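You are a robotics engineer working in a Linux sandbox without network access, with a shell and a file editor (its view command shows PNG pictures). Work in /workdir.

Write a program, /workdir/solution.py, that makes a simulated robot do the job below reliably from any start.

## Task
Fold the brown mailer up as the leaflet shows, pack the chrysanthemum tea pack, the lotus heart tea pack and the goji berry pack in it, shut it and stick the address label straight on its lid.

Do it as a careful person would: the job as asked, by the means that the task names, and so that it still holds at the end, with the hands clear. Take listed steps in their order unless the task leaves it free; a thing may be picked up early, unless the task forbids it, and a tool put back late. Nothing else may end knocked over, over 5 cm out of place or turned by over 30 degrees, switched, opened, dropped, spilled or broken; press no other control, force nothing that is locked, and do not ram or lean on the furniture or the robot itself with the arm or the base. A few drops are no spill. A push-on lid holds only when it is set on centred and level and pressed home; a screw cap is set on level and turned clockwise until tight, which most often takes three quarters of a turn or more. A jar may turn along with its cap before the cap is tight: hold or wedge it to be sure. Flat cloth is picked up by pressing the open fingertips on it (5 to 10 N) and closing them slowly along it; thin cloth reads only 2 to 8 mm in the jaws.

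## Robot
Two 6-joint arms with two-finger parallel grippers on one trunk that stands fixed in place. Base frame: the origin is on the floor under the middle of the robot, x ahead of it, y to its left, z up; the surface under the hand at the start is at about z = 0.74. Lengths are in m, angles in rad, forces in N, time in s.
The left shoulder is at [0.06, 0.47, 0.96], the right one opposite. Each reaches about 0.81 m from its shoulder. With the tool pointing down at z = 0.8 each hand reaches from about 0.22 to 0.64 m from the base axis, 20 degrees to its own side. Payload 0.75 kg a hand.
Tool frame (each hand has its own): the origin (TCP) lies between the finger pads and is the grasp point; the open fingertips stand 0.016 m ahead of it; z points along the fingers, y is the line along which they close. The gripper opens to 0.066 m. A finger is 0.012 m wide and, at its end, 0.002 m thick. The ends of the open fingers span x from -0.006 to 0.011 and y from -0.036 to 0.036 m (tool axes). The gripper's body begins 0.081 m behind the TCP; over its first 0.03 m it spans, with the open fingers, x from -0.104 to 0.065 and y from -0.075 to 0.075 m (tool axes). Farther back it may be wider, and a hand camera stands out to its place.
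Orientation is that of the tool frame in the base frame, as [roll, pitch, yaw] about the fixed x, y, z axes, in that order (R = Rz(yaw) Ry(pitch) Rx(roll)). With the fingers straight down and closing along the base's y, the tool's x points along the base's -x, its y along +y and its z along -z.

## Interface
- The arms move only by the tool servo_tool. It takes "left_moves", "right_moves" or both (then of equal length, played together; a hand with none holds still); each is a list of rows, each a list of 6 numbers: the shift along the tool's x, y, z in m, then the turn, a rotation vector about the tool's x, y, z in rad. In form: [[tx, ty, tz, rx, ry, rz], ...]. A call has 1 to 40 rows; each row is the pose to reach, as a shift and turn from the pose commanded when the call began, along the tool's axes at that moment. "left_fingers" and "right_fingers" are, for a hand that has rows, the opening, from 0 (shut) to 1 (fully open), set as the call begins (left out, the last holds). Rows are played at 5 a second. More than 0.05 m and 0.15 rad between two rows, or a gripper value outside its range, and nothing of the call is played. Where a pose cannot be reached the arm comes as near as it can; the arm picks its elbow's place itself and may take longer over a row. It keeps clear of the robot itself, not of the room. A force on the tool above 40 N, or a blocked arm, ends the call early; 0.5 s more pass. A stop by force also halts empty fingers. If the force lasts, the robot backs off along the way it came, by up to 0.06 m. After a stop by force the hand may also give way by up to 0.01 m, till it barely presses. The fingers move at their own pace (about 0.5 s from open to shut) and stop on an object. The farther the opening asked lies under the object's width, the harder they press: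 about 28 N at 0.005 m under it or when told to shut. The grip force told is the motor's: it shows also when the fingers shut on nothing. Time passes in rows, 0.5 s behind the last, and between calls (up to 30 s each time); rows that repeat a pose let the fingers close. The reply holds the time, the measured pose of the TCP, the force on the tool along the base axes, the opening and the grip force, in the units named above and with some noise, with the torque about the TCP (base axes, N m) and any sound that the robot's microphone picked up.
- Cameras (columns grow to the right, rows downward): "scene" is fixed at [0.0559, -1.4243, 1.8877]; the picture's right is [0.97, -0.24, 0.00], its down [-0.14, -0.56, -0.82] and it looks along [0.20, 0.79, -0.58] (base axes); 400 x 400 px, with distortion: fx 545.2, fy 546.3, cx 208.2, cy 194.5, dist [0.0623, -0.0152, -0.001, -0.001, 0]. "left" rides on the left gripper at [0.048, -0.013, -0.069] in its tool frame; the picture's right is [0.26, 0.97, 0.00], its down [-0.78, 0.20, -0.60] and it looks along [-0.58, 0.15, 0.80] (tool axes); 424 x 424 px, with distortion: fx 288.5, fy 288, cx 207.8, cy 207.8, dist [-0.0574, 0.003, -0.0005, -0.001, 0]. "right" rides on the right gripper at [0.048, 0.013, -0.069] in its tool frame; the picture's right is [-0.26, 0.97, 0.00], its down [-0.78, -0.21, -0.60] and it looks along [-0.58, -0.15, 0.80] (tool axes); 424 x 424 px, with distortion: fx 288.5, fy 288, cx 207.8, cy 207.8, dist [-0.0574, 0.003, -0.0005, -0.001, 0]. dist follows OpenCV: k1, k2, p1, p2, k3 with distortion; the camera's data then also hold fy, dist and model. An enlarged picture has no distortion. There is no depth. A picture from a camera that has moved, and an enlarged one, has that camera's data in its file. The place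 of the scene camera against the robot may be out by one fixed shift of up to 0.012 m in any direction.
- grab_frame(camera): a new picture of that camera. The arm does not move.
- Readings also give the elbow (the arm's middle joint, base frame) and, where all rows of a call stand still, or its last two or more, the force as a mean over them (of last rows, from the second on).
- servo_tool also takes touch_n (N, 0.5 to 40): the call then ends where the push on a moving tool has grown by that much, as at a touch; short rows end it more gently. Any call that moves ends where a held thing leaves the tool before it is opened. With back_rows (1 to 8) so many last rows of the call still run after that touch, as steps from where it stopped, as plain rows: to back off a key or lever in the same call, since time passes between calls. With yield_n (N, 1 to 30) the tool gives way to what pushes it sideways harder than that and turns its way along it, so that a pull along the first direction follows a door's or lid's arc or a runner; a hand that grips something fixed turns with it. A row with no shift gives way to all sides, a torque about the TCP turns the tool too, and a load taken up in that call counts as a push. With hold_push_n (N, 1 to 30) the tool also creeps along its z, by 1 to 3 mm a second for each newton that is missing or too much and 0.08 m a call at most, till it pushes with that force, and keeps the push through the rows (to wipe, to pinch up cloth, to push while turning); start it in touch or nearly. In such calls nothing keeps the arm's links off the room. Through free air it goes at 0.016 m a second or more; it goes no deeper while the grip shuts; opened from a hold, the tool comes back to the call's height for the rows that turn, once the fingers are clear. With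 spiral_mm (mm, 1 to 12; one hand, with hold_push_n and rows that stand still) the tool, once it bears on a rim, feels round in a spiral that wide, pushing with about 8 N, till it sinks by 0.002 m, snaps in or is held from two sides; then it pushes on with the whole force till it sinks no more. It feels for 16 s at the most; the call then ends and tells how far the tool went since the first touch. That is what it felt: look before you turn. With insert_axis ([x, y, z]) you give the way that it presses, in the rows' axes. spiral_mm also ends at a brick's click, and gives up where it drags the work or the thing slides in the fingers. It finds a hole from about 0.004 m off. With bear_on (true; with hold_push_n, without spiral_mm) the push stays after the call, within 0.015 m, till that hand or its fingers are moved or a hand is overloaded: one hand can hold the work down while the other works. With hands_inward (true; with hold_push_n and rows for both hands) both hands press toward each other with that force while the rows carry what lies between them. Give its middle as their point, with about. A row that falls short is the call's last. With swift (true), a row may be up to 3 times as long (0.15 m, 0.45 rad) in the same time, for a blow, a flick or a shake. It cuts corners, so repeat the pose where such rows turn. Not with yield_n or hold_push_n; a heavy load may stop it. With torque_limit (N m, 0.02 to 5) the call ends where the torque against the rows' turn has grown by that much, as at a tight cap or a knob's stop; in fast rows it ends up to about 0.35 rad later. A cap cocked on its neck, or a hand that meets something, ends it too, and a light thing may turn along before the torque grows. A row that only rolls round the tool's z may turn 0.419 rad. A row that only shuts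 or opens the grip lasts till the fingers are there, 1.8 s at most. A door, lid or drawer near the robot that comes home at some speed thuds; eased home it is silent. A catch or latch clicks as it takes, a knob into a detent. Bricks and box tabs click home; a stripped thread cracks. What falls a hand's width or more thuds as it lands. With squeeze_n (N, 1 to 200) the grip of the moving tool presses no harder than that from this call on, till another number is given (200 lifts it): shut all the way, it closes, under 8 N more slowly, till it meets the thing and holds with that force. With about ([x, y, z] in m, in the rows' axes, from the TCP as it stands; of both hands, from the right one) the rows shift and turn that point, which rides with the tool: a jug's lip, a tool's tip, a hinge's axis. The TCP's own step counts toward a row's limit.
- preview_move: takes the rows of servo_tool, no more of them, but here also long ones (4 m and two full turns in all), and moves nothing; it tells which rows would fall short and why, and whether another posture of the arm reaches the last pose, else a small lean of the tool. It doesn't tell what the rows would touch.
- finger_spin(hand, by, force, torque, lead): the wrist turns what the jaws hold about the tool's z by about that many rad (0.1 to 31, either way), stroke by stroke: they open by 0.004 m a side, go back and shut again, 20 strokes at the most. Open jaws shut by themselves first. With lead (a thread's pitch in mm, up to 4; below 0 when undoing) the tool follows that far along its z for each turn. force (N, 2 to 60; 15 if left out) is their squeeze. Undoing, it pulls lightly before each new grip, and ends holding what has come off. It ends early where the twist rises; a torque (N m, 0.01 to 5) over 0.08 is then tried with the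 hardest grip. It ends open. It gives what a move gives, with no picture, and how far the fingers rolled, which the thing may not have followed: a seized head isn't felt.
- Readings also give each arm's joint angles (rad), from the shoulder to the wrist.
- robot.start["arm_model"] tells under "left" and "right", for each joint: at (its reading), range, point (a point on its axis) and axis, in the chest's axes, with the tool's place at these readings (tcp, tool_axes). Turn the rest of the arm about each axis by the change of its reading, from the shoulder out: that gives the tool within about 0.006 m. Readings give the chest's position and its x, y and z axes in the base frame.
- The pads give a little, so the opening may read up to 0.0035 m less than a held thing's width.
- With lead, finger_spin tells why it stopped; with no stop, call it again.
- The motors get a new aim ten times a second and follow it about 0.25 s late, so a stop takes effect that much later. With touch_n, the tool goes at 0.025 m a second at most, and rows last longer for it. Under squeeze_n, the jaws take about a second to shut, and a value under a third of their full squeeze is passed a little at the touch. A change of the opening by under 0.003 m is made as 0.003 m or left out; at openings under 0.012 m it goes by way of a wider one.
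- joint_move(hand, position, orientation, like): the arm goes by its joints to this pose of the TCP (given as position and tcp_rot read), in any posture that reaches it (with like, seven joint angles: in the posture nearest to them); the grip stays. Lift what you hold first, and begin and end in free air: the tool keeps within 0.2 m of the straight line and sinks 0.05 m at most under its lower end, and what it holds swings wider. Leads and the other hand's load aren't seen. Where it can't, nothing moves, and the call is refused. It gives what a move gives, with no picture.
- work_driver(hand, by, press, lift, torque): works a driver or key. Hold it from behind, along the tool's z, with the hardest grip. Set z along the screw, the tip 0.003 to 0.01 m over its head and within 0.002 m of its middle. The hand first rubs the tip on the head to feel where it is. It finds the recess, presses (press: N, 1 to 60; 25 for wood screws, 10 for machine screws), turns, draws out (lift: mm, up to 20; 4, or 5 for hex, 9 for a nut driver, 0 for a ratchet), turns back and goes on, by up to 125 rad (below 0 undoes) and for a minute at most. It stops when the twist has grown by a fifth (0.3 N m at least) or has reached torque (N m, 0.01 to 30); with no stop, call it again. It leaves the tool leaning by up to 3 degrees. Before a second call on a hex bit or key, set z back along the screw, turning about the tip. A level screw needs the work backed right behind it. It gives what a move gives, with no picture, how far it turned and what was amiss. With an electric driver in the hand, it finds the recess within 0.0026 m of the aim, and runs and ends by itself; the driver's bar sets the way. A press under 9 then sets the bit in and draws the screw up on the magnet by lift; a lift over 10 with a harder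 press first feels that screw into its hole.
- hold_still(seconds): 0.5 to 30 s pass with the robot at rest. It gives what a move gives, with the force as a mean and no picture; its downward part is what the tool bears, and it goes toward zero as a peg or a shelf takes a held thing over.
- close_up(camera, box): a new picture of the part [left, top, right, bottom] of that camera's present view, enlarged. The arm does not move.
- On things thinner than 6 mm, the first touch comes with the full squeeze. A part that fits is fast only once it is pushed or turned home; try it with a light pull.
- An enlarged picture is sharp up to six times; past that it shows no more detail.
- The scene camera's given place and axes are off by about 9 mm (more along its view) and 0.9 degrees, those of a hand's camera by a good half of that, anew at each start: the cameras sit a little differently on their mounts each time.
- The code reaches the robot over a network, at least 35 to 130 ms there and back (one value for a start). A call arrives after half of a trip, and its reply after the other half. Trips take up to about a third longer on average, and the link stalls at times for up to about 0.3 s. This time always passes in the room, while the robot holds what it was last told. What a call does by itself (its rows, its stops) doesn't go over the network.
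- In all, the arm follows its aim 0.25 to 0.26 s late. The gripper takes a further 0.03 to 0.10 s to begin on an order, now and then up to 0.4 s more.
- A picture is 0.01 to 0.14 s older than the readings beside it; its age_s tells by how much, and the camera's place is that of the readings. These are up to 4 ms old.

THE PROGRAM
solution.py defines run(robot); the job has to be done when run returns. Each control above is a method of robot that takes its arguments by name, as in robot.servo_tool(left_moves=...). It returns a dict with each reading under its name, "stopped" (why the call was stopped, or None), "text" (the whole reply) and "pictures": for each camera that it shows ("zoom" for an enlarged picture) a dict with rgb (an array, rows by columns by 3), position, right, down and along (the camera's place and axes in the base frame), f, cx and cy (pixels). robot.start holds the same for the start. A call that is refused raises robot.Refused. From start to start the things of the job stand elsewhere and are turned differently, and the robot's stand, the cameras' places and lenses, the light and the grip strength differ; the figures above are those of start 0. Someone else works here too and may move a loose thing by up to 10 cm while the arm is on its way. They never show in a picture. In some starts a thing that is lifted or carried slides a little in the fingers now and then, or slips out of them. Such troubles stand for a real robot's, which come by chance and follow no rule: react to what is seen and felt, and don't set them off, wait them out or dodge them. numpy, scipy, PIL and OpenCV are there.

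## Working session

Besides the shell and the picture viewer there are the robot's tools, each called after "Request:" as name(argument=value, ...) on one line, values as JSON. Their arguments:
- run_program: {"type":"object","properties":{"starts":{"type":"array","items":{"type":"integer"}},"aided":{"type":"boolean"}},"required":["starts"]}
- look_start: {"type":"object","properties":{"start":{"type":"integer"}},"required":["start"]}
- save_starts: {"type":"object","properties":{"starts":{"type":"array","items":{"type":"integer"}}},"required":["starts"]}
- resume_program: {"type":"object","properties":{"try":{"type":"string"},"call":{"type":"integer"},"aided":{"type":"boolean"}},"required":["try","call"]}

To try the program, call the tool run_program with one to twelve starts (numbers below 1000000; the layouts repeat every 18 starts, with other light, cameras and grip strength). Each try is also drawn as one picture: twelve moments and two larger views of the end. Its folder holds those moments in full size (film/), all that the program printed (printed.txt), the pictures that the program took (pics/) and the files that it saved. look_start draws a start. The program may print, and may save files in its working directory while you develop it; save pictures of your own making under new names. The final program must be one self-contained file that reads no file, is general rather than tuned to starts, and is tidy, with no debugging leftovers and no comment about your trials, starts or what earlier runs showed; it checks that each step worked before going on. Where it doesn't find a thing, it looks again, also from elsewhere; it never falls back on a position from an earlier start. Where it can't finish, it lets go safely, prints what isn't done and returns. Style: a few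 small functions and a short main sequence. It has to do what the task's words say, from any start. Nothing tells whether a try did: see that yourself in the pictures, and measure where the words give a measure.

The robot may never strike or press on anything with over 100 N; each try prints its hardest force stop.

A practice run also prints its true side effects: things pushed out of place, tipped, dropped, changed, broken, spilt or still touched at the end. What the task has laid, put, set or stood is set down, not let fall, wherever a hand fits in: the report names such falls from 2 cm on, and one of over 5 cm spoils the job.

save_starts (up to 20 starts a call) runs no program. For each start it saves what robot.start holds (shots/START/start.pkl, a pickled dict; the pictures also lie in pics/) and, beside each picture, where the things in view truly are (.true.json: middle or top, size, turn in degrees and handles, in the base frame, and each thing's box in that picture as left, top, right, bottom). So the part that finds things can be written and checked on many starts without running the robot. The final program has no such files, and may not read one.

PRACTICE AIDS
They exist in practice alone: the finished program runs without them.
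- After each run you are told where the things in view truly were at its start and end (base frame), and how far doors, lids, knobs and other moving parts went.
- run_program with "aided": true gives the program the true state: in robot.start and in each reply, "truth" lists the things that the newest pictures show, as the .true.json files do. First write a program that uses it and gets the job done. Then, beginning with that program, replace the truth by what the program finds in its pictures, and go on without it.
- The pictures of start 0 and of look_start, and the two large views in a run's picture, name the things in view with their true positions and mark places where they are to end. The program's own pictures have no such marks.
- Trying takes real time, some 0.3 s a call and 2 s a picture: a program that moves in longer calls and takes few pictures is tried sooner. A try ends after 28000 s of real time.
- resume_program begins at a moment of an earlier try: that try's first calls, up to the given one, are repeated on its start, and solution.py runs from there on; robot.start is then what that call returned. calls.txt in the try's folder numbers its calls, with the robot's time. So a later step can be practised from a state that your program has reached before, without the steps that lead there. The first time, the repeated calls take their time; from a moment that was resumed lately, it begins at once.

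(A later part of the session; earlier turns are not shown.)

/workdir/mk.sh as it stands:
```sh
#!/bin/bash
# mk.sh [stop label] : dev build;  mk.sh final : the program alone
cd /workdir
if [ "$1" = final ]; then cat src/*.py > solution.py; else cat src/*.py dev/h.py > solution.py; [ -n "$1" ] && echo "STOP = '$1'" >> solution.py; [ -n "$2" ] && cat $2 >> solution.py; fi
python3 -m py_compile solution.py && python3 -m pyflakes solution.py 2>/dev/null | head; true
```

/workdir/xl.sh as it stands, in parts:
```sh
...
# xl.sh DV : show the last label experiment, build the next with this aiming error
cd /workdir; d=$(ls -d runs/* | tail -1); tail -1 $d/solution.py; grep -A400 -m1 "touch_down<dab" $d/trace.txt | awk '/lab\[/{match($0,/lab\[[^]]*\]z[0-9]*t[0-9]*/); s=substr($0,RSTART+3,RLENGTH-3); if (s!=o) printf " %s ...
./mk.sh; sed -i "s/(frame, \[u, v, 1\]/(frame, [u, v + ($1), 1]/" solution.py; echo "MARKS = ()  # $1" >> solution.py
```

```bash
cd /workdir; ./mk.sh final; cp solution.py /tmp/final103.py; grep -n "open(\|pickle\|truth" solution.py; ./odd.sh 102 | cut -c1-330; grep -h '!!' runs/102_start*/log.txt | cut -c1-160; grep -c "left the tool" runs/102_start*/trace.txt | cut -d/ -f2,3 | sed 's/102_start//;s/\/trace.txt//' | tr '\n' ' '
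```

```text
== 324  chry[4 -53 -177]z11 lotu[-1 57 177]z11 goji[1 2 -1]z11  c0.75 seen [1 1 0] true [-1 1 1]z66
   .pack the chrysanthemum pack @430 (+29) !! #441 pack the chrysanthemum pack: stopped in row 5 (left hand): the held thing left the tool; the commanded pose is now the measured one #448 q0.32 mv[-1 1 0] err[0 -2 0] F7 sight q0.33 -1.2 inbox {} true chry[17 320 -80]z16 packs [0 2 -1] #477 q0.33 mv[-1 1 0] err[0 -2 0] F8 sight q
== 325  chry[3 -54 1]z11 lotu[0 55 176]z11 goji[1 3 179]z11  c0.55 seen [-3 3 -1] true [-3 3 -0]z66
   .lift the lid @42 (+27)  #45 q0.33 mv[0 1 0] err[0 1 0] F8 #61 q0.25 mv[14 4 -5] err[0 1 0] F17 #76 q0.27 mv[2 0 -1] err[-1 1 -1] F16 #82 q0.26 mv[0 -2 0] err[-2 0 -1] F20 prise held #97 q0.25 mv[0 1 0] err[0 1 0] back=0/0 F22 prise held #112 q0.21 mv[-1 0 0] err[-1 2 0] back=30/30 F22 prise held #126 q0.22 mv[1 1 0] err[-1 1
== 326  chry[6 -50 -176]z11 lotu[3 59 -4]z11 goji[1 5 -0]z11  c0.74 seen [1 3 -0] true [2 2 1]z66
   .fold the right front ear @303 (+8)  #311 q0.37 mv[2 0 0] err[1 0 -1] F26 #326 q0.37 mv[0 0 0] err[0 -1 -1] RFE=88/89 F14
== 327  chry[4 -50 3]z11 lotu[-1 56 176]z11 goji[2 2 180]z11  c0.78 seen [1 1 -0] true [0 1 -0]z66
   .fold the back wall @142 (+1)  #145 q0.33 mv[-1 0 0] err[0 0 -1] F6 #160 q0.34 mv[1 2 0] err[0 0 -1] F13 #170 q0.35 mv[2 -1 0] err[2 0 -1] F36 #190 q0.38 mv[-3 1 0] err[-1 0 -1] back=90 lid=-1 F32
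== 328  chry[1 -51 -177]z11 lotu[2 57 177]z11 goji[4 3 0]z11  c0.69 seen [1 -0 1] true [-1 -0 1]z66
== 329  chry[5 -53 6]z11 lotu[2 55 173]z11 goji[-0 2 179]z11  c0.77 seen [0 1 0] true [-1 1 0]z66
   .lift the lid @42 (+15)  #45 q0.27 mv[1 0 0] err[1 0 0] F6 #59 q0.34 mv[-1 -1 1] err[1 -1 0] F13 #66 q0.36 mv[4 0 0] err[3 1 0] F22 prise slip prise held #86 q0.39 mv[-4 0 0] err[0 1 0] back=0/0 F25 prise held #101 q0.38 mv[0 -1 0] err[0 0 0] back=7/8 F24 prise held #114 q0.31 mv[0 0 0] err[0 0 0] back=43/42 F23
== 330  chry[7 -53 -177]z11 lotu[3 54 -5]z11 goji[5 1 -2]z11  c0.67 seen [0 0 -0] true [-2 0 0]z66
   .fold the back wall @141 (+13)  #144 q0.34 mv[-1 1 0] err[2 0 0] F5 #159 q0.34 mv[8 1 0] err[2 1 0] F14 #174 q0.35 mv[0 0 0] err[2 0 0] F16 #181 q0.36 mv[-1 0 0] err[1 1 0] F28 #201 q0.37 mv[-7 1 -2] err[1 1 0] back=88 lid=-1 F31
   .roll the right side in @370 (+14)  #382 q0.36 mv[-1 1 0] err[2 1 0] back=90/88 F15 #406 q0.30 mv[1 1 0] err[3 2 0] RO=88 F21
   .pack the lotus heart pack @490 (+15)  packs [2 0 180] #528 q0.31 mv[-1 0 1] err[1 -1 0] F7 sight q0.33 1.6 inbox {'chry': -52, 'lotu': 49} true chry[6 -53 -177]z11 lotu[3 49 -3]z11
== 331  chry[1 -54 -178]z11 lotu[1 53 178]z11 goji[5 1 -1]z11  c0.53 seen [0 2 0] true [-1 3 -0]z66
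== 332  chry[3 -51 -176]z11 lotu[3 56 -5]z11 goji[1 2 -1]z11  c0.65 seen [3 0 1] true [3 0 1]z66
   .lift the lid @42 (+10)  #45 q0.33 mv[0 0 0] err[0 0 0] F6 #59 q0.37 mv[6 4 4] err[0 1 0] F16 #66 q0.37 mv[0 -2 0] err[-2 -1 0] F21 prise held #81 q0.37 mv[1 1 0] err[-1 0 0] back=0/0 F23 prise held #94 q0.36 mv[0 0 0] err[-1 1 0] back=0/1 F23 prise held #109 q0.32 mv[0 -1 0] err[-1 1 0] back=43/43 F23
== 333  chry[4 -51 6]z11 lotu[4 55 -5]z11 goji[2 2 -1]z11  c0.63 seen [1 -1 -1] true [1 -1 -0]z66
== 334  chry[5 -49 -176]z11 lotu[2 57 -6]z11 goji[1 5 -1]z11  c0.69 seen [1 2 0] true [1 3 -0]z66
== 335  chry[2 -50 -177]z11 lotu[1 56 178]z11 goji[3 3 -0]z11  c0.63 seen [-2 2 -0] true [-3 2 0]z66
   .fold the tuck flap @530 (+9)  sight q0.20 1.7 #551 q0.26 mv[1 -2 0] err[0 -1 0] F22 #563 q0.26 mv[0 1 0] err[0 1 0] tuck=56/54 F21
   .shut the lid @563 (+2)  #584 q0.30 mv[-29 4 9] err[2 0 1] lid=90 tuck=87 F19 cpu44
!! #441 pack the chrysanthemum pack: stopped in row 5 (left hand): the held thing left the tool; the commanded pose is now the measured one
324:1 325:1 326:0 327:1 328:1 329:0 330:0 331:0 332:0 333:0 334:0 335:0 
```

Request:
run_program(starts=[336,337,338,339,340,341,342,343,344,345,346,347], aided=false)

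```text
start 336: the program ran to its end; ended at 1046 s after 618 calls; force stops 0; side effects: none; picture: runs/103_start336/film.png
truly, at the start (base frame, m): brown mailer middle [0.289, 0.011, 0.741], turned -76.0 degrees; chrysanthemum tea pack middle [0.418, 0.436, 0.756], turned -174.0 degrees; brown mailer inside top [0.292, 0.012, 0.743], turned -76.0 degrees; lotus heart tea pack middle [0.423, 0.348, 0.756], turned 179.0 degrees; goji berry pack middle [0.428, 0.26, 0.756], turned -175.0 degrees; address label middle [0.339, -0.48, 0.815], turned -81.0 degrees; brown mailer right outer wall middle [0.321, -0.116, 0.741], turned to 0.0 degrees (shut 90.0, open 0.0); brown mailer right wall top middle [0.33, -0.151, 0.741], turned to -0.0 degrees (shut 90.0, open 0.0); brown mailer right back ear middle [0.406, -0.084, 0.741], turned to 0.0 degrees (shut 90.0, open 0.0); brown mailer right inner wall middle [0.338, -0.185, 0.741], turned to -0.0 degrees (shut 90.0, open 0.0); brown mailer right front ear middle [0.231, -0.129, 0.741], turned to -0.0 degrees (shut 90.0, open 0.0); brown mailer back wall middle [0.377, 0.033, 0.741], turned to -0.0 degrees (shut 90.0, open 0.0); tea board middle [0.423, 0.348, 0.744], turned -177.0 degrees; brown mailer front wall middle [0.2, -0.012, 0.741], turned to -0.0 degrees (shut 90.0, open 0.0); brown mailer right lid wing middle [0.492, -0.052, 0.741], turned to 0.0 degrees (shut 90.0, open 0.0); brown mailer lid middle [0.464, 0.056, 0.741], turned to -0.0 degrees (shut 90.0, open 0.0)
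truly, at the end (base frame, m): address label middle [0.317, -0.021, 0.806], turned -87.0 degrees; brown mailer left wall top middle [0.312, 0.09, 0.806], turned to 91.4 degrees (shut 90.0, open 0.0); brown mailer right wall top middle [0.32, -0.101, 0.806], turned to 92.0 degrees (shut 90.0, open 0.0); brown mailer left outer wall middle [0.312, 0.093, 0.774], turned to 89.6 degrees (shut 90.0, open 0.0); brown mailer left lid wing middle [0.313, 0.081, 0.78], turned to 91.5 degrees (shut 90.0, open 0.0); brown mailer left inner wall middle [0.312, 0.086, 0.774], turned to 87.9 degrees (shut 90.0, open 0.0); brown mailer right lid wing middle [0.321, -0.092, 0.78], turned to 90.6 degrees (shut 90.0, open 0.0); brown mailer right outer wall middle [0.32, -0.104, 0.774], turned to 89.6 degrees (shut 90.0, open 0.0); brown mailer right inner wall middle [0.32, -0.097, 0.774], turned to 87.3 degrees (shut 90.0, open 0.0); brown mailer lid middle [0.317, -0.005, 0.804], turned to 91.5 degrees (shut 90.0, open 0.0); brown mailer front wall middle [0.257, -0.008, 0.774], turned to 89.3 degrees (shut 90.0, open 0.0); brown mailer tuck flap middle [0.26, -0.008, 0.773], turned to 88.1 degrees (shut 90.0, open 0.0); brown mailer back wall middle [0.374, -0.003, 0.774], turned to 90.8 degrees (shut 90.0, open 0.0); tea board middle [0.423, 0.348, 0.744], turned -177.0 degrees; label feeder middle [0.378, -0.47, 0.777], turned -82.0 degrees
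truly, parts that move: brown mailer right outer wall turns from 90 (shut) to 0 (open) degrees: 0 at the start, 0 to 90.4 on the way, 89.6 at the end; brown mailer right wall top turns from 90 (shut) to 0 (open) degrees: -0 at the start, -0.1 to 99.4 on the way, 92 at the end; brown mailer right back ear turns from 90 (shut) to 0 (open) degrees: 0 at the start, -41.4 to 162.1 on the way, 89.5 at the end; brown mailer right inner wall turns from 90 (shut) to 0 (open) degrees: -0 at the start, -0.1 to 109 on the way, 87.3 at the end; brown mailer right front ear turns from 90 (shut) to 0 (open) degrees: -0 at the start, -25 to 155.6 on the way, 89.5 at the end; brown mailer back wall turns from 90 (shut) to 0 (open) degrees: -0 at the start, -0 to 152.3 on the way, 90.8 at the end; brown mailer front wall turns from 90 (shut) to 0 (open) degrees: -0 at the start, -0 to 145.5 on the way, 89.3 at the end; brown mailer right lid wing turns from 90 (shut) to 0 (open) degrees: 0 at the start, -3.2 to 156.5 on the way, 90.6 at the end

start 337: the program ran to its end; ended at 1088 s after 614 calls; force stops 0; side effects: none; picture: runs/103_start337/film.png
truly, at the start (base frame, m): brown mailer middle [0.325, -0.067, 0.741], turned -100.0 degrees; chrysanthemum tea pack middle [0.461, 0.272, 0.756], turned -2.0 degrees; brown mailer inside top [0.329, -0.067, 0.743], turned -100.0 degrees; lotus heart tea pack middle [0.469, 0.359, 0.756], turned -9.0 degrees; goji berry pack middle [0.477, 0.447, 0.756], turned -3.0 degrees; address label middle [0.309, -0.412, 0.815], turned -70.0 degrees; brown mailer left inner wall middle [0.358, 0.133, 0.742], turned to -0.0 degrees (shut 90.0, open 0.0); brown mailer back wall middle [0.415, -0.082, 0.741],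 turned to -0.0 degrees (shut 90.0, open 0.0); brown mailer left wall top middle [0.353, 0.098, 0.742], turned to -0.0 degrees (shut 90.0, open 0.0); tea board middle [0.469, 0.359, 0.744], turned -5.0 degrees; brown mailer left outer wall middle [0.347, 0.063, 0.741], turned to 0.0 degrees (shut 90.0, open 0.0); brown mailer front wall middle [0.235, -0.051, 0.741], turned to 0.0 degrees (shut 90.0, open 0.0); brown mailer left back ear middle [0.434, 0.038, 0.741], turned to 0.0 degrees (shut 90.0, open 0.0); brown mailer right outer wall middle [0.303, -0.196, 0.741], turned to 0.0 degrees (shut 90.0, open 0.0); brown mailer right back ear middle [0.394, -0.201, 0.741], turned to 0.0 degrees (shut 90.0, open 0.0); brown mailer lid middle [0.504, -0.097, 0.741], turned to -0.0 degrees (shut 90.0, open 0.0)
truly, at the end (base frame, m): address label middle [0.325, -0.019, 0.806], turned -85.0 degrees; brown mailer left wall top middle [0.312, 0.095, 0.806], turned to 91.6 degrees (shut 90.0, open 0.0); brown mailer right wall top middle [0.329, -0.094, 0.806], turned to 91.4 degrees (shut 90.0, open 0.0); brown mailer left outer wall middle [0.312, 0.099, 0.774], turned to 89.6 degrees (shut 90.0, open 0.0); brown mailer left lid wing middle [0.314, 0.087, 0.78], turned to 91.2 degrees (shut 90.0, open 0.0); brown mailer left inner wall middle [0.312, 0.092, 0.774], turned to 87.8 degrees (shut 90.0, open 0.0); brown mailer right lid wing middle [0.329, -0.085, 0.78], turned to 91.4 degrees (shut 90.0, open 0.0); brown mailer right outer wall middle [0.33, -0.097, 0.774], turned to 89.6 degrees (shut 90.0, open 0.0); brown mailer right inner wall middle [0.329, -0.09, 0.774], turned to 88.0 degrees (shut 90.0, open 0.0); brown mailer lid middle [0.321, 0.001, 0.804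], turned to 91.3 degrees (shut 90.0, open 0.0); brown mailer front wall middle [0.262, -0.005, 0.774], turned to 89.3 degrees (shut 90.0, open 0.0); brown mailer tuck flap middle [0.265, -0.004, 0.773], turned to 88.3 degrees (shut 90.0, open 0.0); brown mailer back wall middle [0.379, 0.006, 0.774], turned to 91.0 degrees (shut 90.0, open 0.0); label feeder middle [0.345, -0.391, 0.777], turned -69.0 degrees; tea board middle [0.469, 0.359, 0.744], turned -5.0 degrees
truly, parts that move: brown mailer left inner wall turns from 90 (shut) to 0 (open) degrees: -0 at the start, -0 to 107.5 on the way, 87.8 at the end; brown mailer back wall turns from 90 (shut) to 0 (open) degrees: -0 at the start, -0 to 154.3 on the way, 91 at the end; brown mailer left wall top turns from 90 (shut) to 0 (open) degrees: -0 at the start, -0.3 to 99.3 on the way, 91.6 at the end; brown mailer left outer wall turns from 90 (shut) to 0 (open) degrees: 0 at the start, -0.2 to 90.4 on the way, 89.6 at the end; brown mailer front wall turns from 90 (shut) to 0 (open) degrees: 0 at the start, 0 to 145.6 on the way, 89.3 at the end; brown mailer left back ear turns from 90 (shut) to 0 (open) degrees: 0 at the start, -48.8 to 160.1 on the way, 89.5 at the end; brown mailer right outer wall turns from 90 (shut) to 0 (open) degrees: 0 at the start, 0 to 90.4 on the way, 89.6 at the end; brown mailer right back ear turns from 90 (shut) to 0 (open) degrees: 0 at the start, -48.8 to 163 on the way, 89.5 at the end

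start 338: the program ran to its end; ended at 1112 s after 683 calls; force stops 0; side effects: none; picture: runs/103_start338/film.png
truly, at the start (base frame, m): brown mailer middle [0.298, -0.014, 0.741], turned -102.0 degrees; chrysanthemum tea pack middle [0.44, 0.478, 0.756], turned -162.0 degrees; brown mailer inside top [0.302, -0.015, 0.743], turned -102.0 degrees; lotus heart tea pack middle [0.463, 0.393, 0.756], turned -169.0 degrees; goji berry pack middle [0.486, 0.308, 0.756], turned -163.0 degrees; address label middle [0.322, -0.411, 0.815], turned -72.0 degrees; brown mailer back wall middle [0.388, -0.033, 0.741], turned to -0.0 degrees (shut 90.0, open 0.0); brown mailer right back ear middle [0.36, -0.151, 0.741], turned to 0.0 degrees (shut 90.0, open 0.0); tea board middle [0.463, 0.393, 0.744], turned -165.0 degrees; brown mailer right outer wall middle [0.27, -0.142, 0.741], turned to 0.0 degrees (shut 90.0, open 0.0); brown mailer lid middle [0.475, -0.052, 0.741], turned to -0.0 degrees (shut 90.0, open 0.0); brown mailer right lid wing middle [0.452, -0.161, 0.741], turned to 0.0 degrees (shut 90.0, open 0.0); brown mailer right wall top middle [0.262, -0.177, 0.741], turned to -0.0 degrees (shut 90.0, open 0.0); brown mailer front wall middle [0.209, 0.006, 0.741], turned to 0.0 degrees (shut 90.0, open 0.0); brown mailer left back ear middle [0.412, 0.086, 0.741], turned to 0.0 degrees (shut 90.0, open 0.0); brown mailer left inner wall middle [0.341, 0.184, 0.742], turned to -0.0 degrees (shut 90.0, open 0.0)
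truly, at the end (base frame, m): address label middle [0.324, -0.018, 0.806], turned -86.0 degrees; brown mailer left wall top middle [0.319, 0.098, 0.806], turned to 91.0 degrees (shut 90.0, open 0.0); brown mailer right wall top middle [0.328, -0.093, 0.806], turned to 91.0 degrees (shut 90.0, open 0.0); brown mailer left outer wall middle [0.319, 0.101, 0.774], turned to 89.6 degrees (shut 90.0, open 0.0); brown mailer left lid wing middle [0.32, 0.089, 0.78], turned to 91.6 degrees (shut 90.0, open 0.0); brown mailer left inner wall middle [0.319, 0.094, 0.774], turned to 88.4 degrees (shut 90.0, open 0.0); brown mailer right lid wing middle [0.329, -0.083, 0.78], turned to 92.4 degrees (shut 90.0, open 0.0); brown mailer right outer wall middle [0.328, -0.096, 0.774], turned to 89.6 degrees (shut 90.0, open 0.0); brown mailer right inner wall middle [0.328, -0.089, 0.774], turned to 88.4 degrees (shut 90.0, open 0.0); brown mailer lid middle [0.324, 0.002, 0.804], turned to 91.2 degrees (shut 90.0, open 0.0); brown mailer front wall middle [0.264, 0.0, 0.774], turned to 89.3 degrees (shut 90.0, open 0.0); brown mailer tuck flap middle [0.267, 0.0, 0.773], turned to 88.4 degrees (shut 90.0, open 0.0); brown mailer back wall middle [0.382, 0.005, 0.774], turned to 91.1 degrees (shut 90.0, open 0.0); label feeder middle [0.358, -0.394, 0.777], turned -74.0 degrees; tea board middle [0.463, 0.393, 0.744], turned -165.0 degrees
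truly, parts that move: brown mailer back wall turns from 90 (shut) to 0 (open) degrees: -0 at the start, -0 to 160.9 on the way, 91.1 at the end; brown mailer right back ear turns from 90 (shut) to 0 (open) degrees: 0 at the start, -72.2 to 164.3 on the way, 89.5 at the end; brown mailer right outer wall turns from 90 (shut) to 0 (open) degrees: 0 at the start, 0 to 90.4 on the way, 89.6 at the end; brown mailer lid turns from 90 (shut) to 0 (open) degrees: -0 at the start, -6.1 to 91.3 on the way, 91.2 at the end; brown mailer right lid wing turns from 90 (shut) to 0 (open) degrees: 0 at the start, -3.4 to 159.1 on the way, 92.4 at the end; brown mailer right wall top turns from 90 (shut) to 0 (open) degrees: -0 at the start, -0.1 to 99.6 on the way, 91 at the end; brown mailer front wall turns from 90 (shut) to 0 (open) degrees: 0 at the start, 0 to 145.4 on the way, 89.3 at the end; brown mailer left back ear turns from 90 (shut) to 0 (open) degrees: 0 at the start, -72.2 to 161.3 on the way, 89.5 at the end

start 339: the program ran to its end; ended at 1175 s after 659 calls; force stops 0; side effects: none; picture: runs/103_start339/film.png
truly, at the start (base frame, m): brown mailer middle [0.275, 0.037, 0.741], turned -66.0 degrees; chrysanthemum tea pack middle [0.334, 0.383, 0.756], turned -85.0 degrees; brown mailer inside top [0.278, 0.039, 0.743], turned -66.0 degrees; lotus heart tea pack middle [0.422, 0.386, 0.756], turned -92.0 degrees; goji berry pack middle [0.51, 0.389, 0.756], turned -86.0 degrees; address label middle [0.347, -0.357, 0.815], turned -56.0 degrees; brown mailer back wall middle [0.358, 0.075, 0.741], turned to -0.0 degrees (shut 90.0, open 0.0); brown mailer front wall middle [0.191, 0.0, 0.741], turned to 0.0 degrees (shut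 90.0, open 0.0); brown mailer right outer wall middle [0.328, -0.082, 0.741], turned to 0.0 degrees (shut 90.0, open 0.0); brown mailer right back ear middle [0.407, -0.037, 0.741], turned to 0.0 degrees (shut 90.0, open 0.0); brown mailer right front ear middle [0.242, -0.11, 0.741], turned to -0.0 degrees (shut 90.0, open 0.0); brown mailer right wall top middle [0.343, -0.115, 0.741], turned to -0.0 degrees (shut 90.0, open 0.0); brown mailer left outer wall middle [0.221, 0.157, 0.741], turned to 0.0 degrees (shut 90.0, open 0.0); brown mailer right inner wall middle [0.357, -0.147, 0.741], turned to -0.0 degrees (shut 90.0, open 0.0); brown mailer left back ear middle [0.307, 0.185, 0.741], turned to 0.0 degrees (shut 90.0, open 0.0); brown mailer lid middle [0.44, 0.111, 0.741], turned to -0.0 degrees (shut 90.0, open 0.0)
truly, at the end (base frame, m): address label middle [0.327, -0.009, 0.806], turned -88.0 degrees; brown mailer left wall top middle [0.322, 0.104, 0.807], turned to 90.2 degrees (shut 90.0, open 0.0); brown mailer right wall top middle [0.327, -0.087, 0.806], turned to 91.6 degrees (shut 90.0, open 0.0); brown mailer left lid wing middle [0.323, 0.095, 0.78], turned to 89.9 degrees (shut 90.0, open 0.0); brown mailer left outer wall middle [0.322, 0.107, 0.774], turned to 89.6 degrees (shut 90.0, open 0.0); brown mailer left inner wall middle [0.322, 0.1, 0.775], turned to 89.2 degrees (shut 90.0, open 0.0); brown mailer right outer wall middle [0.328, -0.09, 0.774], turned to 89.6 degrees (shut 90.0, open 0.0); brown mailer right lid wing middle [0.328, -0.078, 0.78], turned to 92.3 degrees (shut 90.0, open 0.0); brown mailer right inner wall middle [0.327, -0.083, 0.774], turned to 87.8 degrees (shut 90.0, open 0.0); brown mailer lid middle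 [0.325, 0.008, 0.804], turned to 91.4 degrees (shut 90.0, open 0.0); brown mailer front wall middle [0.265, 0.007, 0.774], turned to 89.4 degrees (shut 90.0, open 0.0); brown mailer tuck flap middle [0.269, 0.007, 0.773], turned to 88.2 degrees (shut 90.0, open 0.0); label feeder middle [0.378, -0.331, 0.777], turned -56.0 degrees; brown mailer back wall middle [0.383, 0.01, 0.774], turned to 90.9 degrees (shut 90.0, open 0.0); tea board middle [0.422, 0.386, 0.744], turned -88.0 degrees
truly, parts that move: brown mailer back wall turns from 90 (shut) to 0 (open) degrees: -0 at the start, -0 to 156.6 on the way, 90.9 at the end; brown mailer front wall turns from 90 (shut) to 0 (open) degrees: 0 at the start, 0 to 147.7 on the way, 89.4 at the end; brown mailer right outer wall turns from 90 (shut) to 0 (open) degrees: 0 at the start, 0 to 90.4 on the way, 89.6 at the end; brown mailer right back ear turns from 90 (shut) to 0 (open) degrees: 0 at the start, -55.2 to 163.8 on the way, 89.5 at the end; brown mailer right front ear turns from 90 (shut) to 0 (open) degrees: -0 at the start, -30.3 to 153.5 on the way, 89.5 at the end; brown mailer right wall top turns from 90 (shut) to 0 (open) degrees: -0 at the start, -0.3 to 99.3 on the way, 91.6 at the end; brown mailer left outer wall turns from 90 (shut) to 0 (open) degrees: 0 at the start, -1.3 to 90.4 on the way, 89.6 at the end; brown mailer right inner wall turns from 90 (shut) to 0 (open) degrees: -0 at the start, -0 to 110.2 on the way, 87.8 at the end

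start 340: the program ran to its end; ended at 1062 s after 613 calls; force stops 0; side effects: none; picture: runs/103_start340/film.png
truly, at the start (base frame, m): brown mailer middle [0.361, -0.053, 0.741], turned -77.0 degrees; chrysanthemum tea pack middle [0.546, 0.426, 0.756], turned 129.0 degrees; brown mailer inside top [0.365, -0.052, 0.743], turned -77.0 degrees; lotus heart tea pack middle [0.476, 0.374, 0.756], turned 122.0 degrees; goji berry pack middle [0.405, 0.322, 0.756], turned 128.0 degrees; address label middle [0.403, -0.399, 0.815], turned -58.0 degrees; brown mailer left inner wall middle [0.316, 0.144, 0.742], turned to -0.0 degrees (shut 90.0, open 0.0); brown mailer left wall top middle [0.324, 0.11, 0.742], turned to -0.0 degrees (shut 90.0, open 0.0); brown mailer left outer wall middle [0.332, 0.075, 0.741], turned to 0.0 degrees (shut 90.0, open 0.0); brown mailer left back ear middle [0.422, 0.085, 0.741], turned to 0.0 degrees (shut 90.0, open 0.0); tea board middle [0.476, 0.374, 0.744], turned 126.0 degrees; brown mailer front wall middle [0.272, -0.073, 0.741], turned to 0.0 degrees (shut 90.0, open 0.0); brown mailer left front ear middle [0.246, 0.045, 0.741], turned to -0.0 degrees (shut 90.0, open 0.0); brown mailer left lid wing middle [0.513, 0.096, 0.741], turned to 0.0 degrees (shut 90.0, open 0.0); brown mailer right front ear middle [0.3, -0.191, 0.741], turned to -0.0 degrees (shut 90.0, open 0.0); brown mailer right outer wall middle [0.39, -0.181, 0.741], turned to 0.0 degrees (shut 90.0, open 0.0)
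truly, at the end (base frame, m): address label middle [0.321, -0.015, 0.806], turned -84.0 degrees; brown mailer left wall top middle [0.308, 0.098, 0.806], turned to 91.1 degrees (shut 90.0, open 0.0); brown mailer right wall top middle [0.327, -0.092, 0.806], turned to 92.9 degrees (shut 90.0, open 0.0); brown mailer left outer wall middle [0.307, 0.101, 0.774], turned to 89.6 degrees (shut 90.0, open 0.0); brown mailer left lid wing middle [0.31, 0.089, 0.78], turned to 92.0 degrees (shut 90.0, open 0.0); brown mailer left inner wall middle [0.308, 0.094, 0.774], turned to 88.3 degrees (shut 90.0, open 0.0); brown mailer right lid wing middle [0.328, -0.083, 0.78], turned to 90.7 degrees (shut 90.0, open 0.0); brown mailer right outer wall middle [0.328, -0.095, 0.774], turned to 89.6 degrees (shut 90.0, open 0.0); brown mailer right inner wall middle [0.327, -0.088, 0.774], turned to 86.4 degrees (shut 90.0, open 0.0); brown mailer lid middle [0.318, 0.003, 0.804], turned to 91.5 degrees (shut 90.0, open 0.0); brown mailer front wall middle [0.258, -0.003, 0.774], turned to 89.4 degrees (shut 90.0, open 0.0); brown mailer tuck flap middle [0.262, -0.003, 0.773], turned to 88.1 degrees (shut 90.0, open 0.0); brown mailer back wall middle [0.376, 0.009, 0.774], turned to 90.8 degrees (shut 90.0, open 0.0); label feeder middle [0.436, -0.372, 0.777], turned -57.0 degrees; tea board middle [0.476, 0.374, 0.744], turned 126.0 degrees
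truly, parts that move: brown mailer left inner wall turns from 90 (shut) to 0 (open) degrees: -0 at the start, -0 to 109.4 on the way, 88.3 at the end; brown mailer left wall top turns from 90 (shut) to 0 (open) degrees: -0 at the start, -0.3 to 99.3 on the way, 91.1 at the end; brown mailer left outer wall turns from 90 (shut) to 0 (open) degrees: 0 at the start, -0.7 to 90.4 on the way, 89.6 at the end; brown mailer left back ear turns from 90 (shut) to 0 (open) degrees: 0 at the start, -50.8 to 160.1 on the way, 89.5 at the end; brown mailer front wall turns from 90 (shut) to 0 (open) degrees: 0 at the start, 0 to 145.5 on the way, 89.4 at the end; brown mailer left front ear turns from 90 (shut) to 0 (open) degrees: -0 at the start, -24.9 to 154.7 on the way, 89.5 at the end; brown mailer left lid wing turns from 90 (shut) to 0 (open) degrees: 0 at the start, -0.1 to 158.5 on the way, 92 at the end; brown mailer right front ear turns from 90 (shut) to 0 (open) degrees: -0 at the start, -24.9 to 154.7 on the way, 89.5 at the end

start 341: the program ran to its end; ended at 1008 s after 597 calls; force stops 0; side effects: none; picture: runs/103_start341/film.png
truly, at the start (base frame, m): brown mailer middle [0.364, 0.033, 0.741], turned -97.0 degrees; chrysanthemum tea pack middle [0.454, 0.529, 0.756], turned -151.0 degrees; brown mailer inside top [0.368, 0.033, 0.743], turned -97.0 degrees; lotus heart tea pack middle [0.492, 0.45, 0.756], turned -158.0 degrees; goji berry pack middle [0.53, 0.37, 0.756], turned -152.0 degrees; address label middle [0.414, -0.373, 0.815], turned -94.0 degrees; brown mailer left inner wall middle [0.388, 0.234, 0.742], turned to -0.0 degrees (shut 90.0, open 0.0); brown mailer left wall top middle [0.384, 0.199,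 0.742], turned to -0.0 degrees (shut 90.0, open 0.0); brown mailer left outer wall middle [0.379, 0.164, 0.741], turned to 0.0 degrees (shut 90.0, open 0.0); brown mailer left front ear middle [0.289, 0.164, 0.741], turned to -0.0 degrees (shut 90.0, open 0.0); tea board middle [0.492, 0.45, 0.744], turned -154.0 degrees; brown mailer front wall middle [0.273, 0.044, 0.741], turned to 0.0 degrees (shut 90.0, open 0.0); brown mailer right front ear middle [0.26, -0.076, 0.741], turned to -0.0 degrees (shut 90.0, open 0.0); brown mailer right outer wall middle [0.349, -0.097, 0.741], turned to 0.0 degrees (shut 90.0, open 0.0); brown mailer right wall top middle [0.344, -0.132, 0.741], turned to -0.0 degrees (shut 90.0, open 0.0); brown mailer left back ear middle [0.468, 0.143, 0.741], turned to 0.0 degrees (shut 90.0, open 0.0)
truly, at the end (base frame, m): address label middle [0.322, -0.006, 0.806], turned -86.0 degrees; brown mailer left wall top middle [0.315, 0.108, 0.806], turned to 90.8 degrees (shut 90.0, open 0.0); brown mailer right wall top middle [0.327, -0.082, 0.806], turned to 91.5 degrees (shut 90.0, open 0.0); brown mailer left outer wall middle [0.315, 0.111, 0.774], turned to 89.6 degrees (shut 90.0, open 0.0); brown mailer left lid wing middle [0.317, 0.099, 0.78], turned to 91.7 degrees (shut 90.0, open 0.0); brown mailer left inner wall middle [0.315, 0.104, 0.774], turned to 88.5 degrees (shut 90.0, open 0.0); brown mailer right lid wing middle [0.328, -0.074, 0.78], turned to 90.1 degrees (shut 90.0, open 0.0); brown mailer right outer wall middle [0.328, -0.085, 0.774], turned to 89.6 degrees (shut 90.0, open 0.0); brown mailer right inner wall middle [0.327, -0.078, 0.774], turned to 87.9 degrees (shut 90.0, open 0.0); brown mailer lid middle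 [0.322, 0.013, 0.804], turned to 91.3 degrees (shut 90.0, open 0.0); brown mailer front wall middle [0.262, 0.009, 0.774], turned to 89.3 degrees (shut 90.0, open 0.0); brown mailer tuck flap middle [0.265, 0.009, 0.773], turned to 88.4 degrees (shut 90.0, open 0.0); brown mailer back wall middle [0.38, 0.017, 0.774], turned to 91.1 degrees (shut 90.0, open 0.0); label feeder middle [0.456, -0.371, 0.777], turned -95.0 degrees; tea board middle [0.492, 0.45, 0.744], turned -154.0 degrees
truly, parts that move: brown mailer left inner wall turns from 90 (shut) to 0 (open) degrees: -0 at the start, -0 to 109 on the way, 88.5 at the end; brown mailer left wall top turns from 90 (shut) to 0 (open) degrees: -0 at the start, -0.3 to 99.7 on the way, 90.8 at the end; brown mailer left outer wall turns from 90 (shut) to 0 (open) degrees: 0 at the start, -0.2 to 90.4 on the way, 89.6 at the end; brown mailer left front ear turns from 90 (shut) to 0 (open) degrees: -0 at the start, -27.9 to 156 on the way, 89.5 at the end; brown mailer front wall turns from 90 (shut) to 0 (open) degrees: 0 at the start, 0 to 146.6 on the way, 89.3 at the end; brown mailer right front ear turns from 90 (shut) to 0 (open) degrees: -0 at the start, -27.9 to 154.5 on the way, 89.5 at the end; brown mailer right outer wall turns from 90 (shut) to 0 (open) degrees: 0 at the start, 0 to 90.4 on the way, 89.6 at the end; brown mailer right wall top turns from 90 (shut) to 0 (open) degrees: -0 at the start, -0.1 to 99.3 on the way, 91.5 at the end

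start 342: the program ran to its end; ended at 1045 s after 631 calls; force stops 0; side effects: none; picture: runs/103_start342/film.png
truly, at the start (base frame, m): brown mailer middle [0.306, -0.049, 0.741], turned -76.0 degrees; chrysanthemum tea pack middle [0.338, 0.32, 0.756], turned -82.0 degrees; brown mailer inside top [0.309, -0.048, 0.743], turned -76.0 degrees; lotus heart tea pack middle [0.426, 0.327, 0.756], turned -89.0 degrees; goji berry pack middle [0.514, 0.334, 0.756], turned -83.0 degrees; address label middle [0.323, -0.41, 0.815], turned -99.0 degrees; tea board middle [0.426, 0.327, 0.744], turned -85.0 degrees; brown mailer left lid wing middle [0.454, 0.104, 0.741], turned to 0.0 degrees (shut 90.0, open 0.0); brown mailer right outer wall middle [0.338, -0.176, 0.741], turned to 0.0 degrees (shut 90.0, open 0.0); brown mailer right back ear middle [0.423, -0.144, 0.741], turned to 0.0 degrees (shut 90.0, open 0.0); brown mailer right wall top middle [0.347, -0.21, 0.741], turned to -0.0 degrees (shut 90.0, open 0.0); brown mailer back wall middle [0.394, -0.026, 0.741], turned to -0.0 degrees (shut 90.0, open 0.0); brown mailer left back ear middle [0.363, 0.091, 0.741], turned to 0.0 degrees (shut 90.0, open 0.0); brown mailer right front ear middle [0.248, -0.189, 0.741], turned to -0.0 degrees (shut 90.0, open 0.0); brown mailer front wall middle [0.217, -0.071, 0.741], turned to 0.0 degrees (shut 90.0, open 0.0); brown mailer right inner wall middle [0.356, -0.244, 0.741], turned to -0.0 degrees (shut 90.0, open 0.0)
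truly, at the end (base frame, m): address label middle [0.324, -0.021, 0.806], turned -86.0 degrees; brown mailer left wall top middle [0.315, 0.096, 0.806], turned to 91.8 degrees (shut 90.0, open 0.0); brown mailer right wall top middle [0.326, -0.094, 0.806], turned to 90.5 degrees (shut 90.0, open 0.0); brown mailer left outer wall middle [0.315, 0.099, 0.774], turned to 89.6 degrees (shut 90.0, open 0.0); brown mailer left lid wing middle [0.317, 0.087, 0.78], turned to 91.5 degrees (shut 90.0, open 0.0); brown mailer left inner wall middle [0.316, 0.092, 0.774], turned to 87.6 degrees (shut 90.0, open 0.0); brown mailer right lid wing middle [0.327, -0.086, 0.78], turned to 90.8 degrees (shut 90.0, open 0.0); brown mailer right outer wall middle [0.326, -0.098, 0.774], turned to 89.6 degrees (shut 90.0, open 0.0); brown mailer right inner wall middle [0.326, -0.09, 0.774], turned to 88.9 degrees (shut 90.0, open 0.0); brown mailer lid middle [0.321, 0.001, 0.804], turned to 91.5 degrees (shut 90.0, open 0.0); brown mailer front wall middle [0.261, -0.003, 0.774], turned to 89.4 degrees (shut 90.0, open 0.0); brown mailer tuck flap middle [0.265, -0.002, 0.773], turned to 88.1 degrees (shut 90.0, open 0.0); brown mailer back wall middle [0.379, 0.004, 0.774], turned to 90.8 degrees (shut 90.0, open 0.0); label feeder middle [0.363, -0.416, 0.777], turned -99.0 degrees; tea board middle [0.426, 0.327, 0.744], turned -85.0 degrees
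truly, parts that move: brown mailer left lid wing turns from 90 (shut) to 0 (open) degrees: 0 at the start, -0.1 to 157.8 on the way, 91.5 at the end; brown mailer right outer wall turns from 90 (shut) to 0 (open) degrees: 0 at the start, 0 to 90.4 on the way, 89.6 at the end; brown mailer right back ear turns from 90 (shut) to 0 (open) degrees: 0 at the start, -49.1 to 162.7 on the way, 89.5 at the end; brown mailer right wall top turns from 90 (shut) to 0 (open) degrees: -0 at the start, -0.3 to 99.5 on the way, 90.5 at the end; brown mailer back wall turns from 90 (shut) to 0 (open) degrees: -0 at the start, -0 to 154.7 on the way, 90.8 at the end; brown mailer left back ear turns from 90 (shut) to 0 (open) degrees: 0 at the start, -49.1 to 154.4 on the way, 89.5 at the end; brown mailer right front ear turns from 90 (shut) to 0 (open) degrees: -0 at the start, -27.9 to 153.5 on the way, 89.5 at the end; brown mailer front wall turns from 90 (shut) to 0 (open) degrees: 0 at the start, 0 to 147.1 on the way, 89.4 at the end

start 343: the program ran to its end; ended at 1031 s after 617 calls; force stops 0; side effects: none; picture: runs/103_start343/film.png
truly, at the start (base frame, m): brown mailer middle [0.359, 0.017, 0.741], turned -120.0 degrees; chrysanthemum tea pack middle [0.442, 0.427, 0.756], turned -132.0 degrees; brown mailer inside top [0.362, 0.015, 0.743], turned -120.0 degrees; lotus heart tea pack middle [0.504, 0.364, 0.756], turned -139.0 degrees; goji berry pack middle [0.566, 0.302, 0.756], turned -133.0 degrees; address label middle [0.42, -0.42, 0.815], turned -81.0 degrees; brown mailer right outer wall middle [0.294, -0.097, 0.741], turned to 0.0 degrees (shut 90.0, open 0.0); brown mailer right front ear middle [0.22, -0.044,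 0.741], turned to -0.0 degrees (shut 90.0, open 0.0); brown mailer right wall top middle [0.276, -0.128, 0.741], turned to -0.0 degrees (shut 90.0, open 0.0); brown mailer left front ear middle [0.34, 0.167, 0.741], turned to -0.0 degrees (shut 90.0, open 0.0); brown mailer right inner wall middle [0.258, -0.159, 0.741], turned to -0.0 degrees (shut 90.0, open 0.0); brown mailer front wall middle [0.279, 0.062, 0.741], turned to 0.0 degrees (shut 90.0, open 0.0); brown mailer left inner wall middle [0.459, 0.192, 0.742], turned to -0.0 degrees (shut 90.0, open 0.0); brown mailer right back ear middle [0.377, -0.133, 0.741], turned to 0.0 degrees (shut 90.0, open 0.0); brown mailer left wall top middle [0.441, 0.162, 0.742], turned to -0.0 degrees (shut 90.0, open 0.0); tea board middle [0.504, 0.364, 0.744], turned -135.0 degrees
truly, at the end (base frame, m): address label middle [0.318, -0.033, 0.806], turned -90.0 degrees; brown mailer right wall top middle [0.318, -0.11, 0.806], turned to 90.8 degrees (shut 90.0, open 0.0); brown mailer left wall top middle [0.32, 0.08, 0.806], turned to 91.2 degrees (shut 90.0, open 0.0); brown mailer right outer wall middle [0.318, -0.113, 0.774], turned to 89.6 degrees (shut 90.0, open 0.0); brown mailer right lid wing middle [0.319, -0.101, 0.78], turned to 92.3 degrees (shut 90.0, open 0.0); brown mailer left lid wing middle [0.321, 0.072, 0.78], turned to 90.0 degrees (shut 90.0, open 0.0); brown mailer left outer wall middle [0.32, 0.084, 0.774], turned to 89.6 degrees (shut 90.0, open 0.0); brown mailer right inner wall middle [0.318, -0.106, 0.774], turned to 88.6 degrees (shut 90.0, open 0.0); brown mailer left inner wall middle [0.32, 0.076, 0.774], turned to 88.2 degrees (shut 90.0, open 0.0); brown mailer lid middle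 [0.32, -0.015, 0.804], turned to 91.5 degrees (shut 90.0, open 0.0); brown mailer front wall middle [0.26, -0.014, 0.774], turned to 89.4 degrees (shut 90.0, open 0.0); brown mailer tuck flap middle [0.263, -0.014, 0.773], turned to 88.1 degrees (shut 90.0, open 0.0); brown mailer back wall middle [0.378, -0.016, 0.774], turned to 90.9 degrees (shut 90.0, open 0.0); label feeder middle [0.459, -0.408, 0.777], turned -82.0 degrees; tea board middle [0.504, 0.364, 0.744], turned -135.0 degrees
truly, parts that move: brown mailer right outer wall turns from 90 (shut) to 0 (open) degrees: 0 at the start, 0 to 90.4 on the way, 89.6 at the end; brown mailer right front ear turns from 90 (shut) to 0 (open) degrees: -0 at the start, -21.9 to 154.3 on the way, 89.5 at the end; brown mailer right wall top turns from 90 (shut) to 0 (open) degrees: -0 at the start, -0.1 to 99.5 on the way, 90.8 at the end; brown mailer left front ear turns from 90 (shut) to 0 (open) degrees: -0 at the start, -21.9 to 156.1 on the way, 89.5 at the end; brown mailer right inner wall turns from 90 (shut) to 0 (open) degrees: -0 at the start, -0 to 109.2 on the way, 88.6 at the end; brown mailer front wall turns from 90 (shut) to 0 (open) degrees: 0 at the start, 0 to 144.4 on the way, 89.4 at the end; brown mailer left inner wall turns from 90 (shut) to 0 (open) degrees: -0 at the start, -0 to 109 on the way, 88.2 at the end; brown mailer right back ear turns from 90 (shut) to 0 (open) degrees: 0 at the start, -34.4 to 162 on the way, 89.5 at the end

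start 344: the program ran to its end; ended at 1064 s after 630 calls; force stops 0; side effects: none; picture: runs/103_start344/film.png
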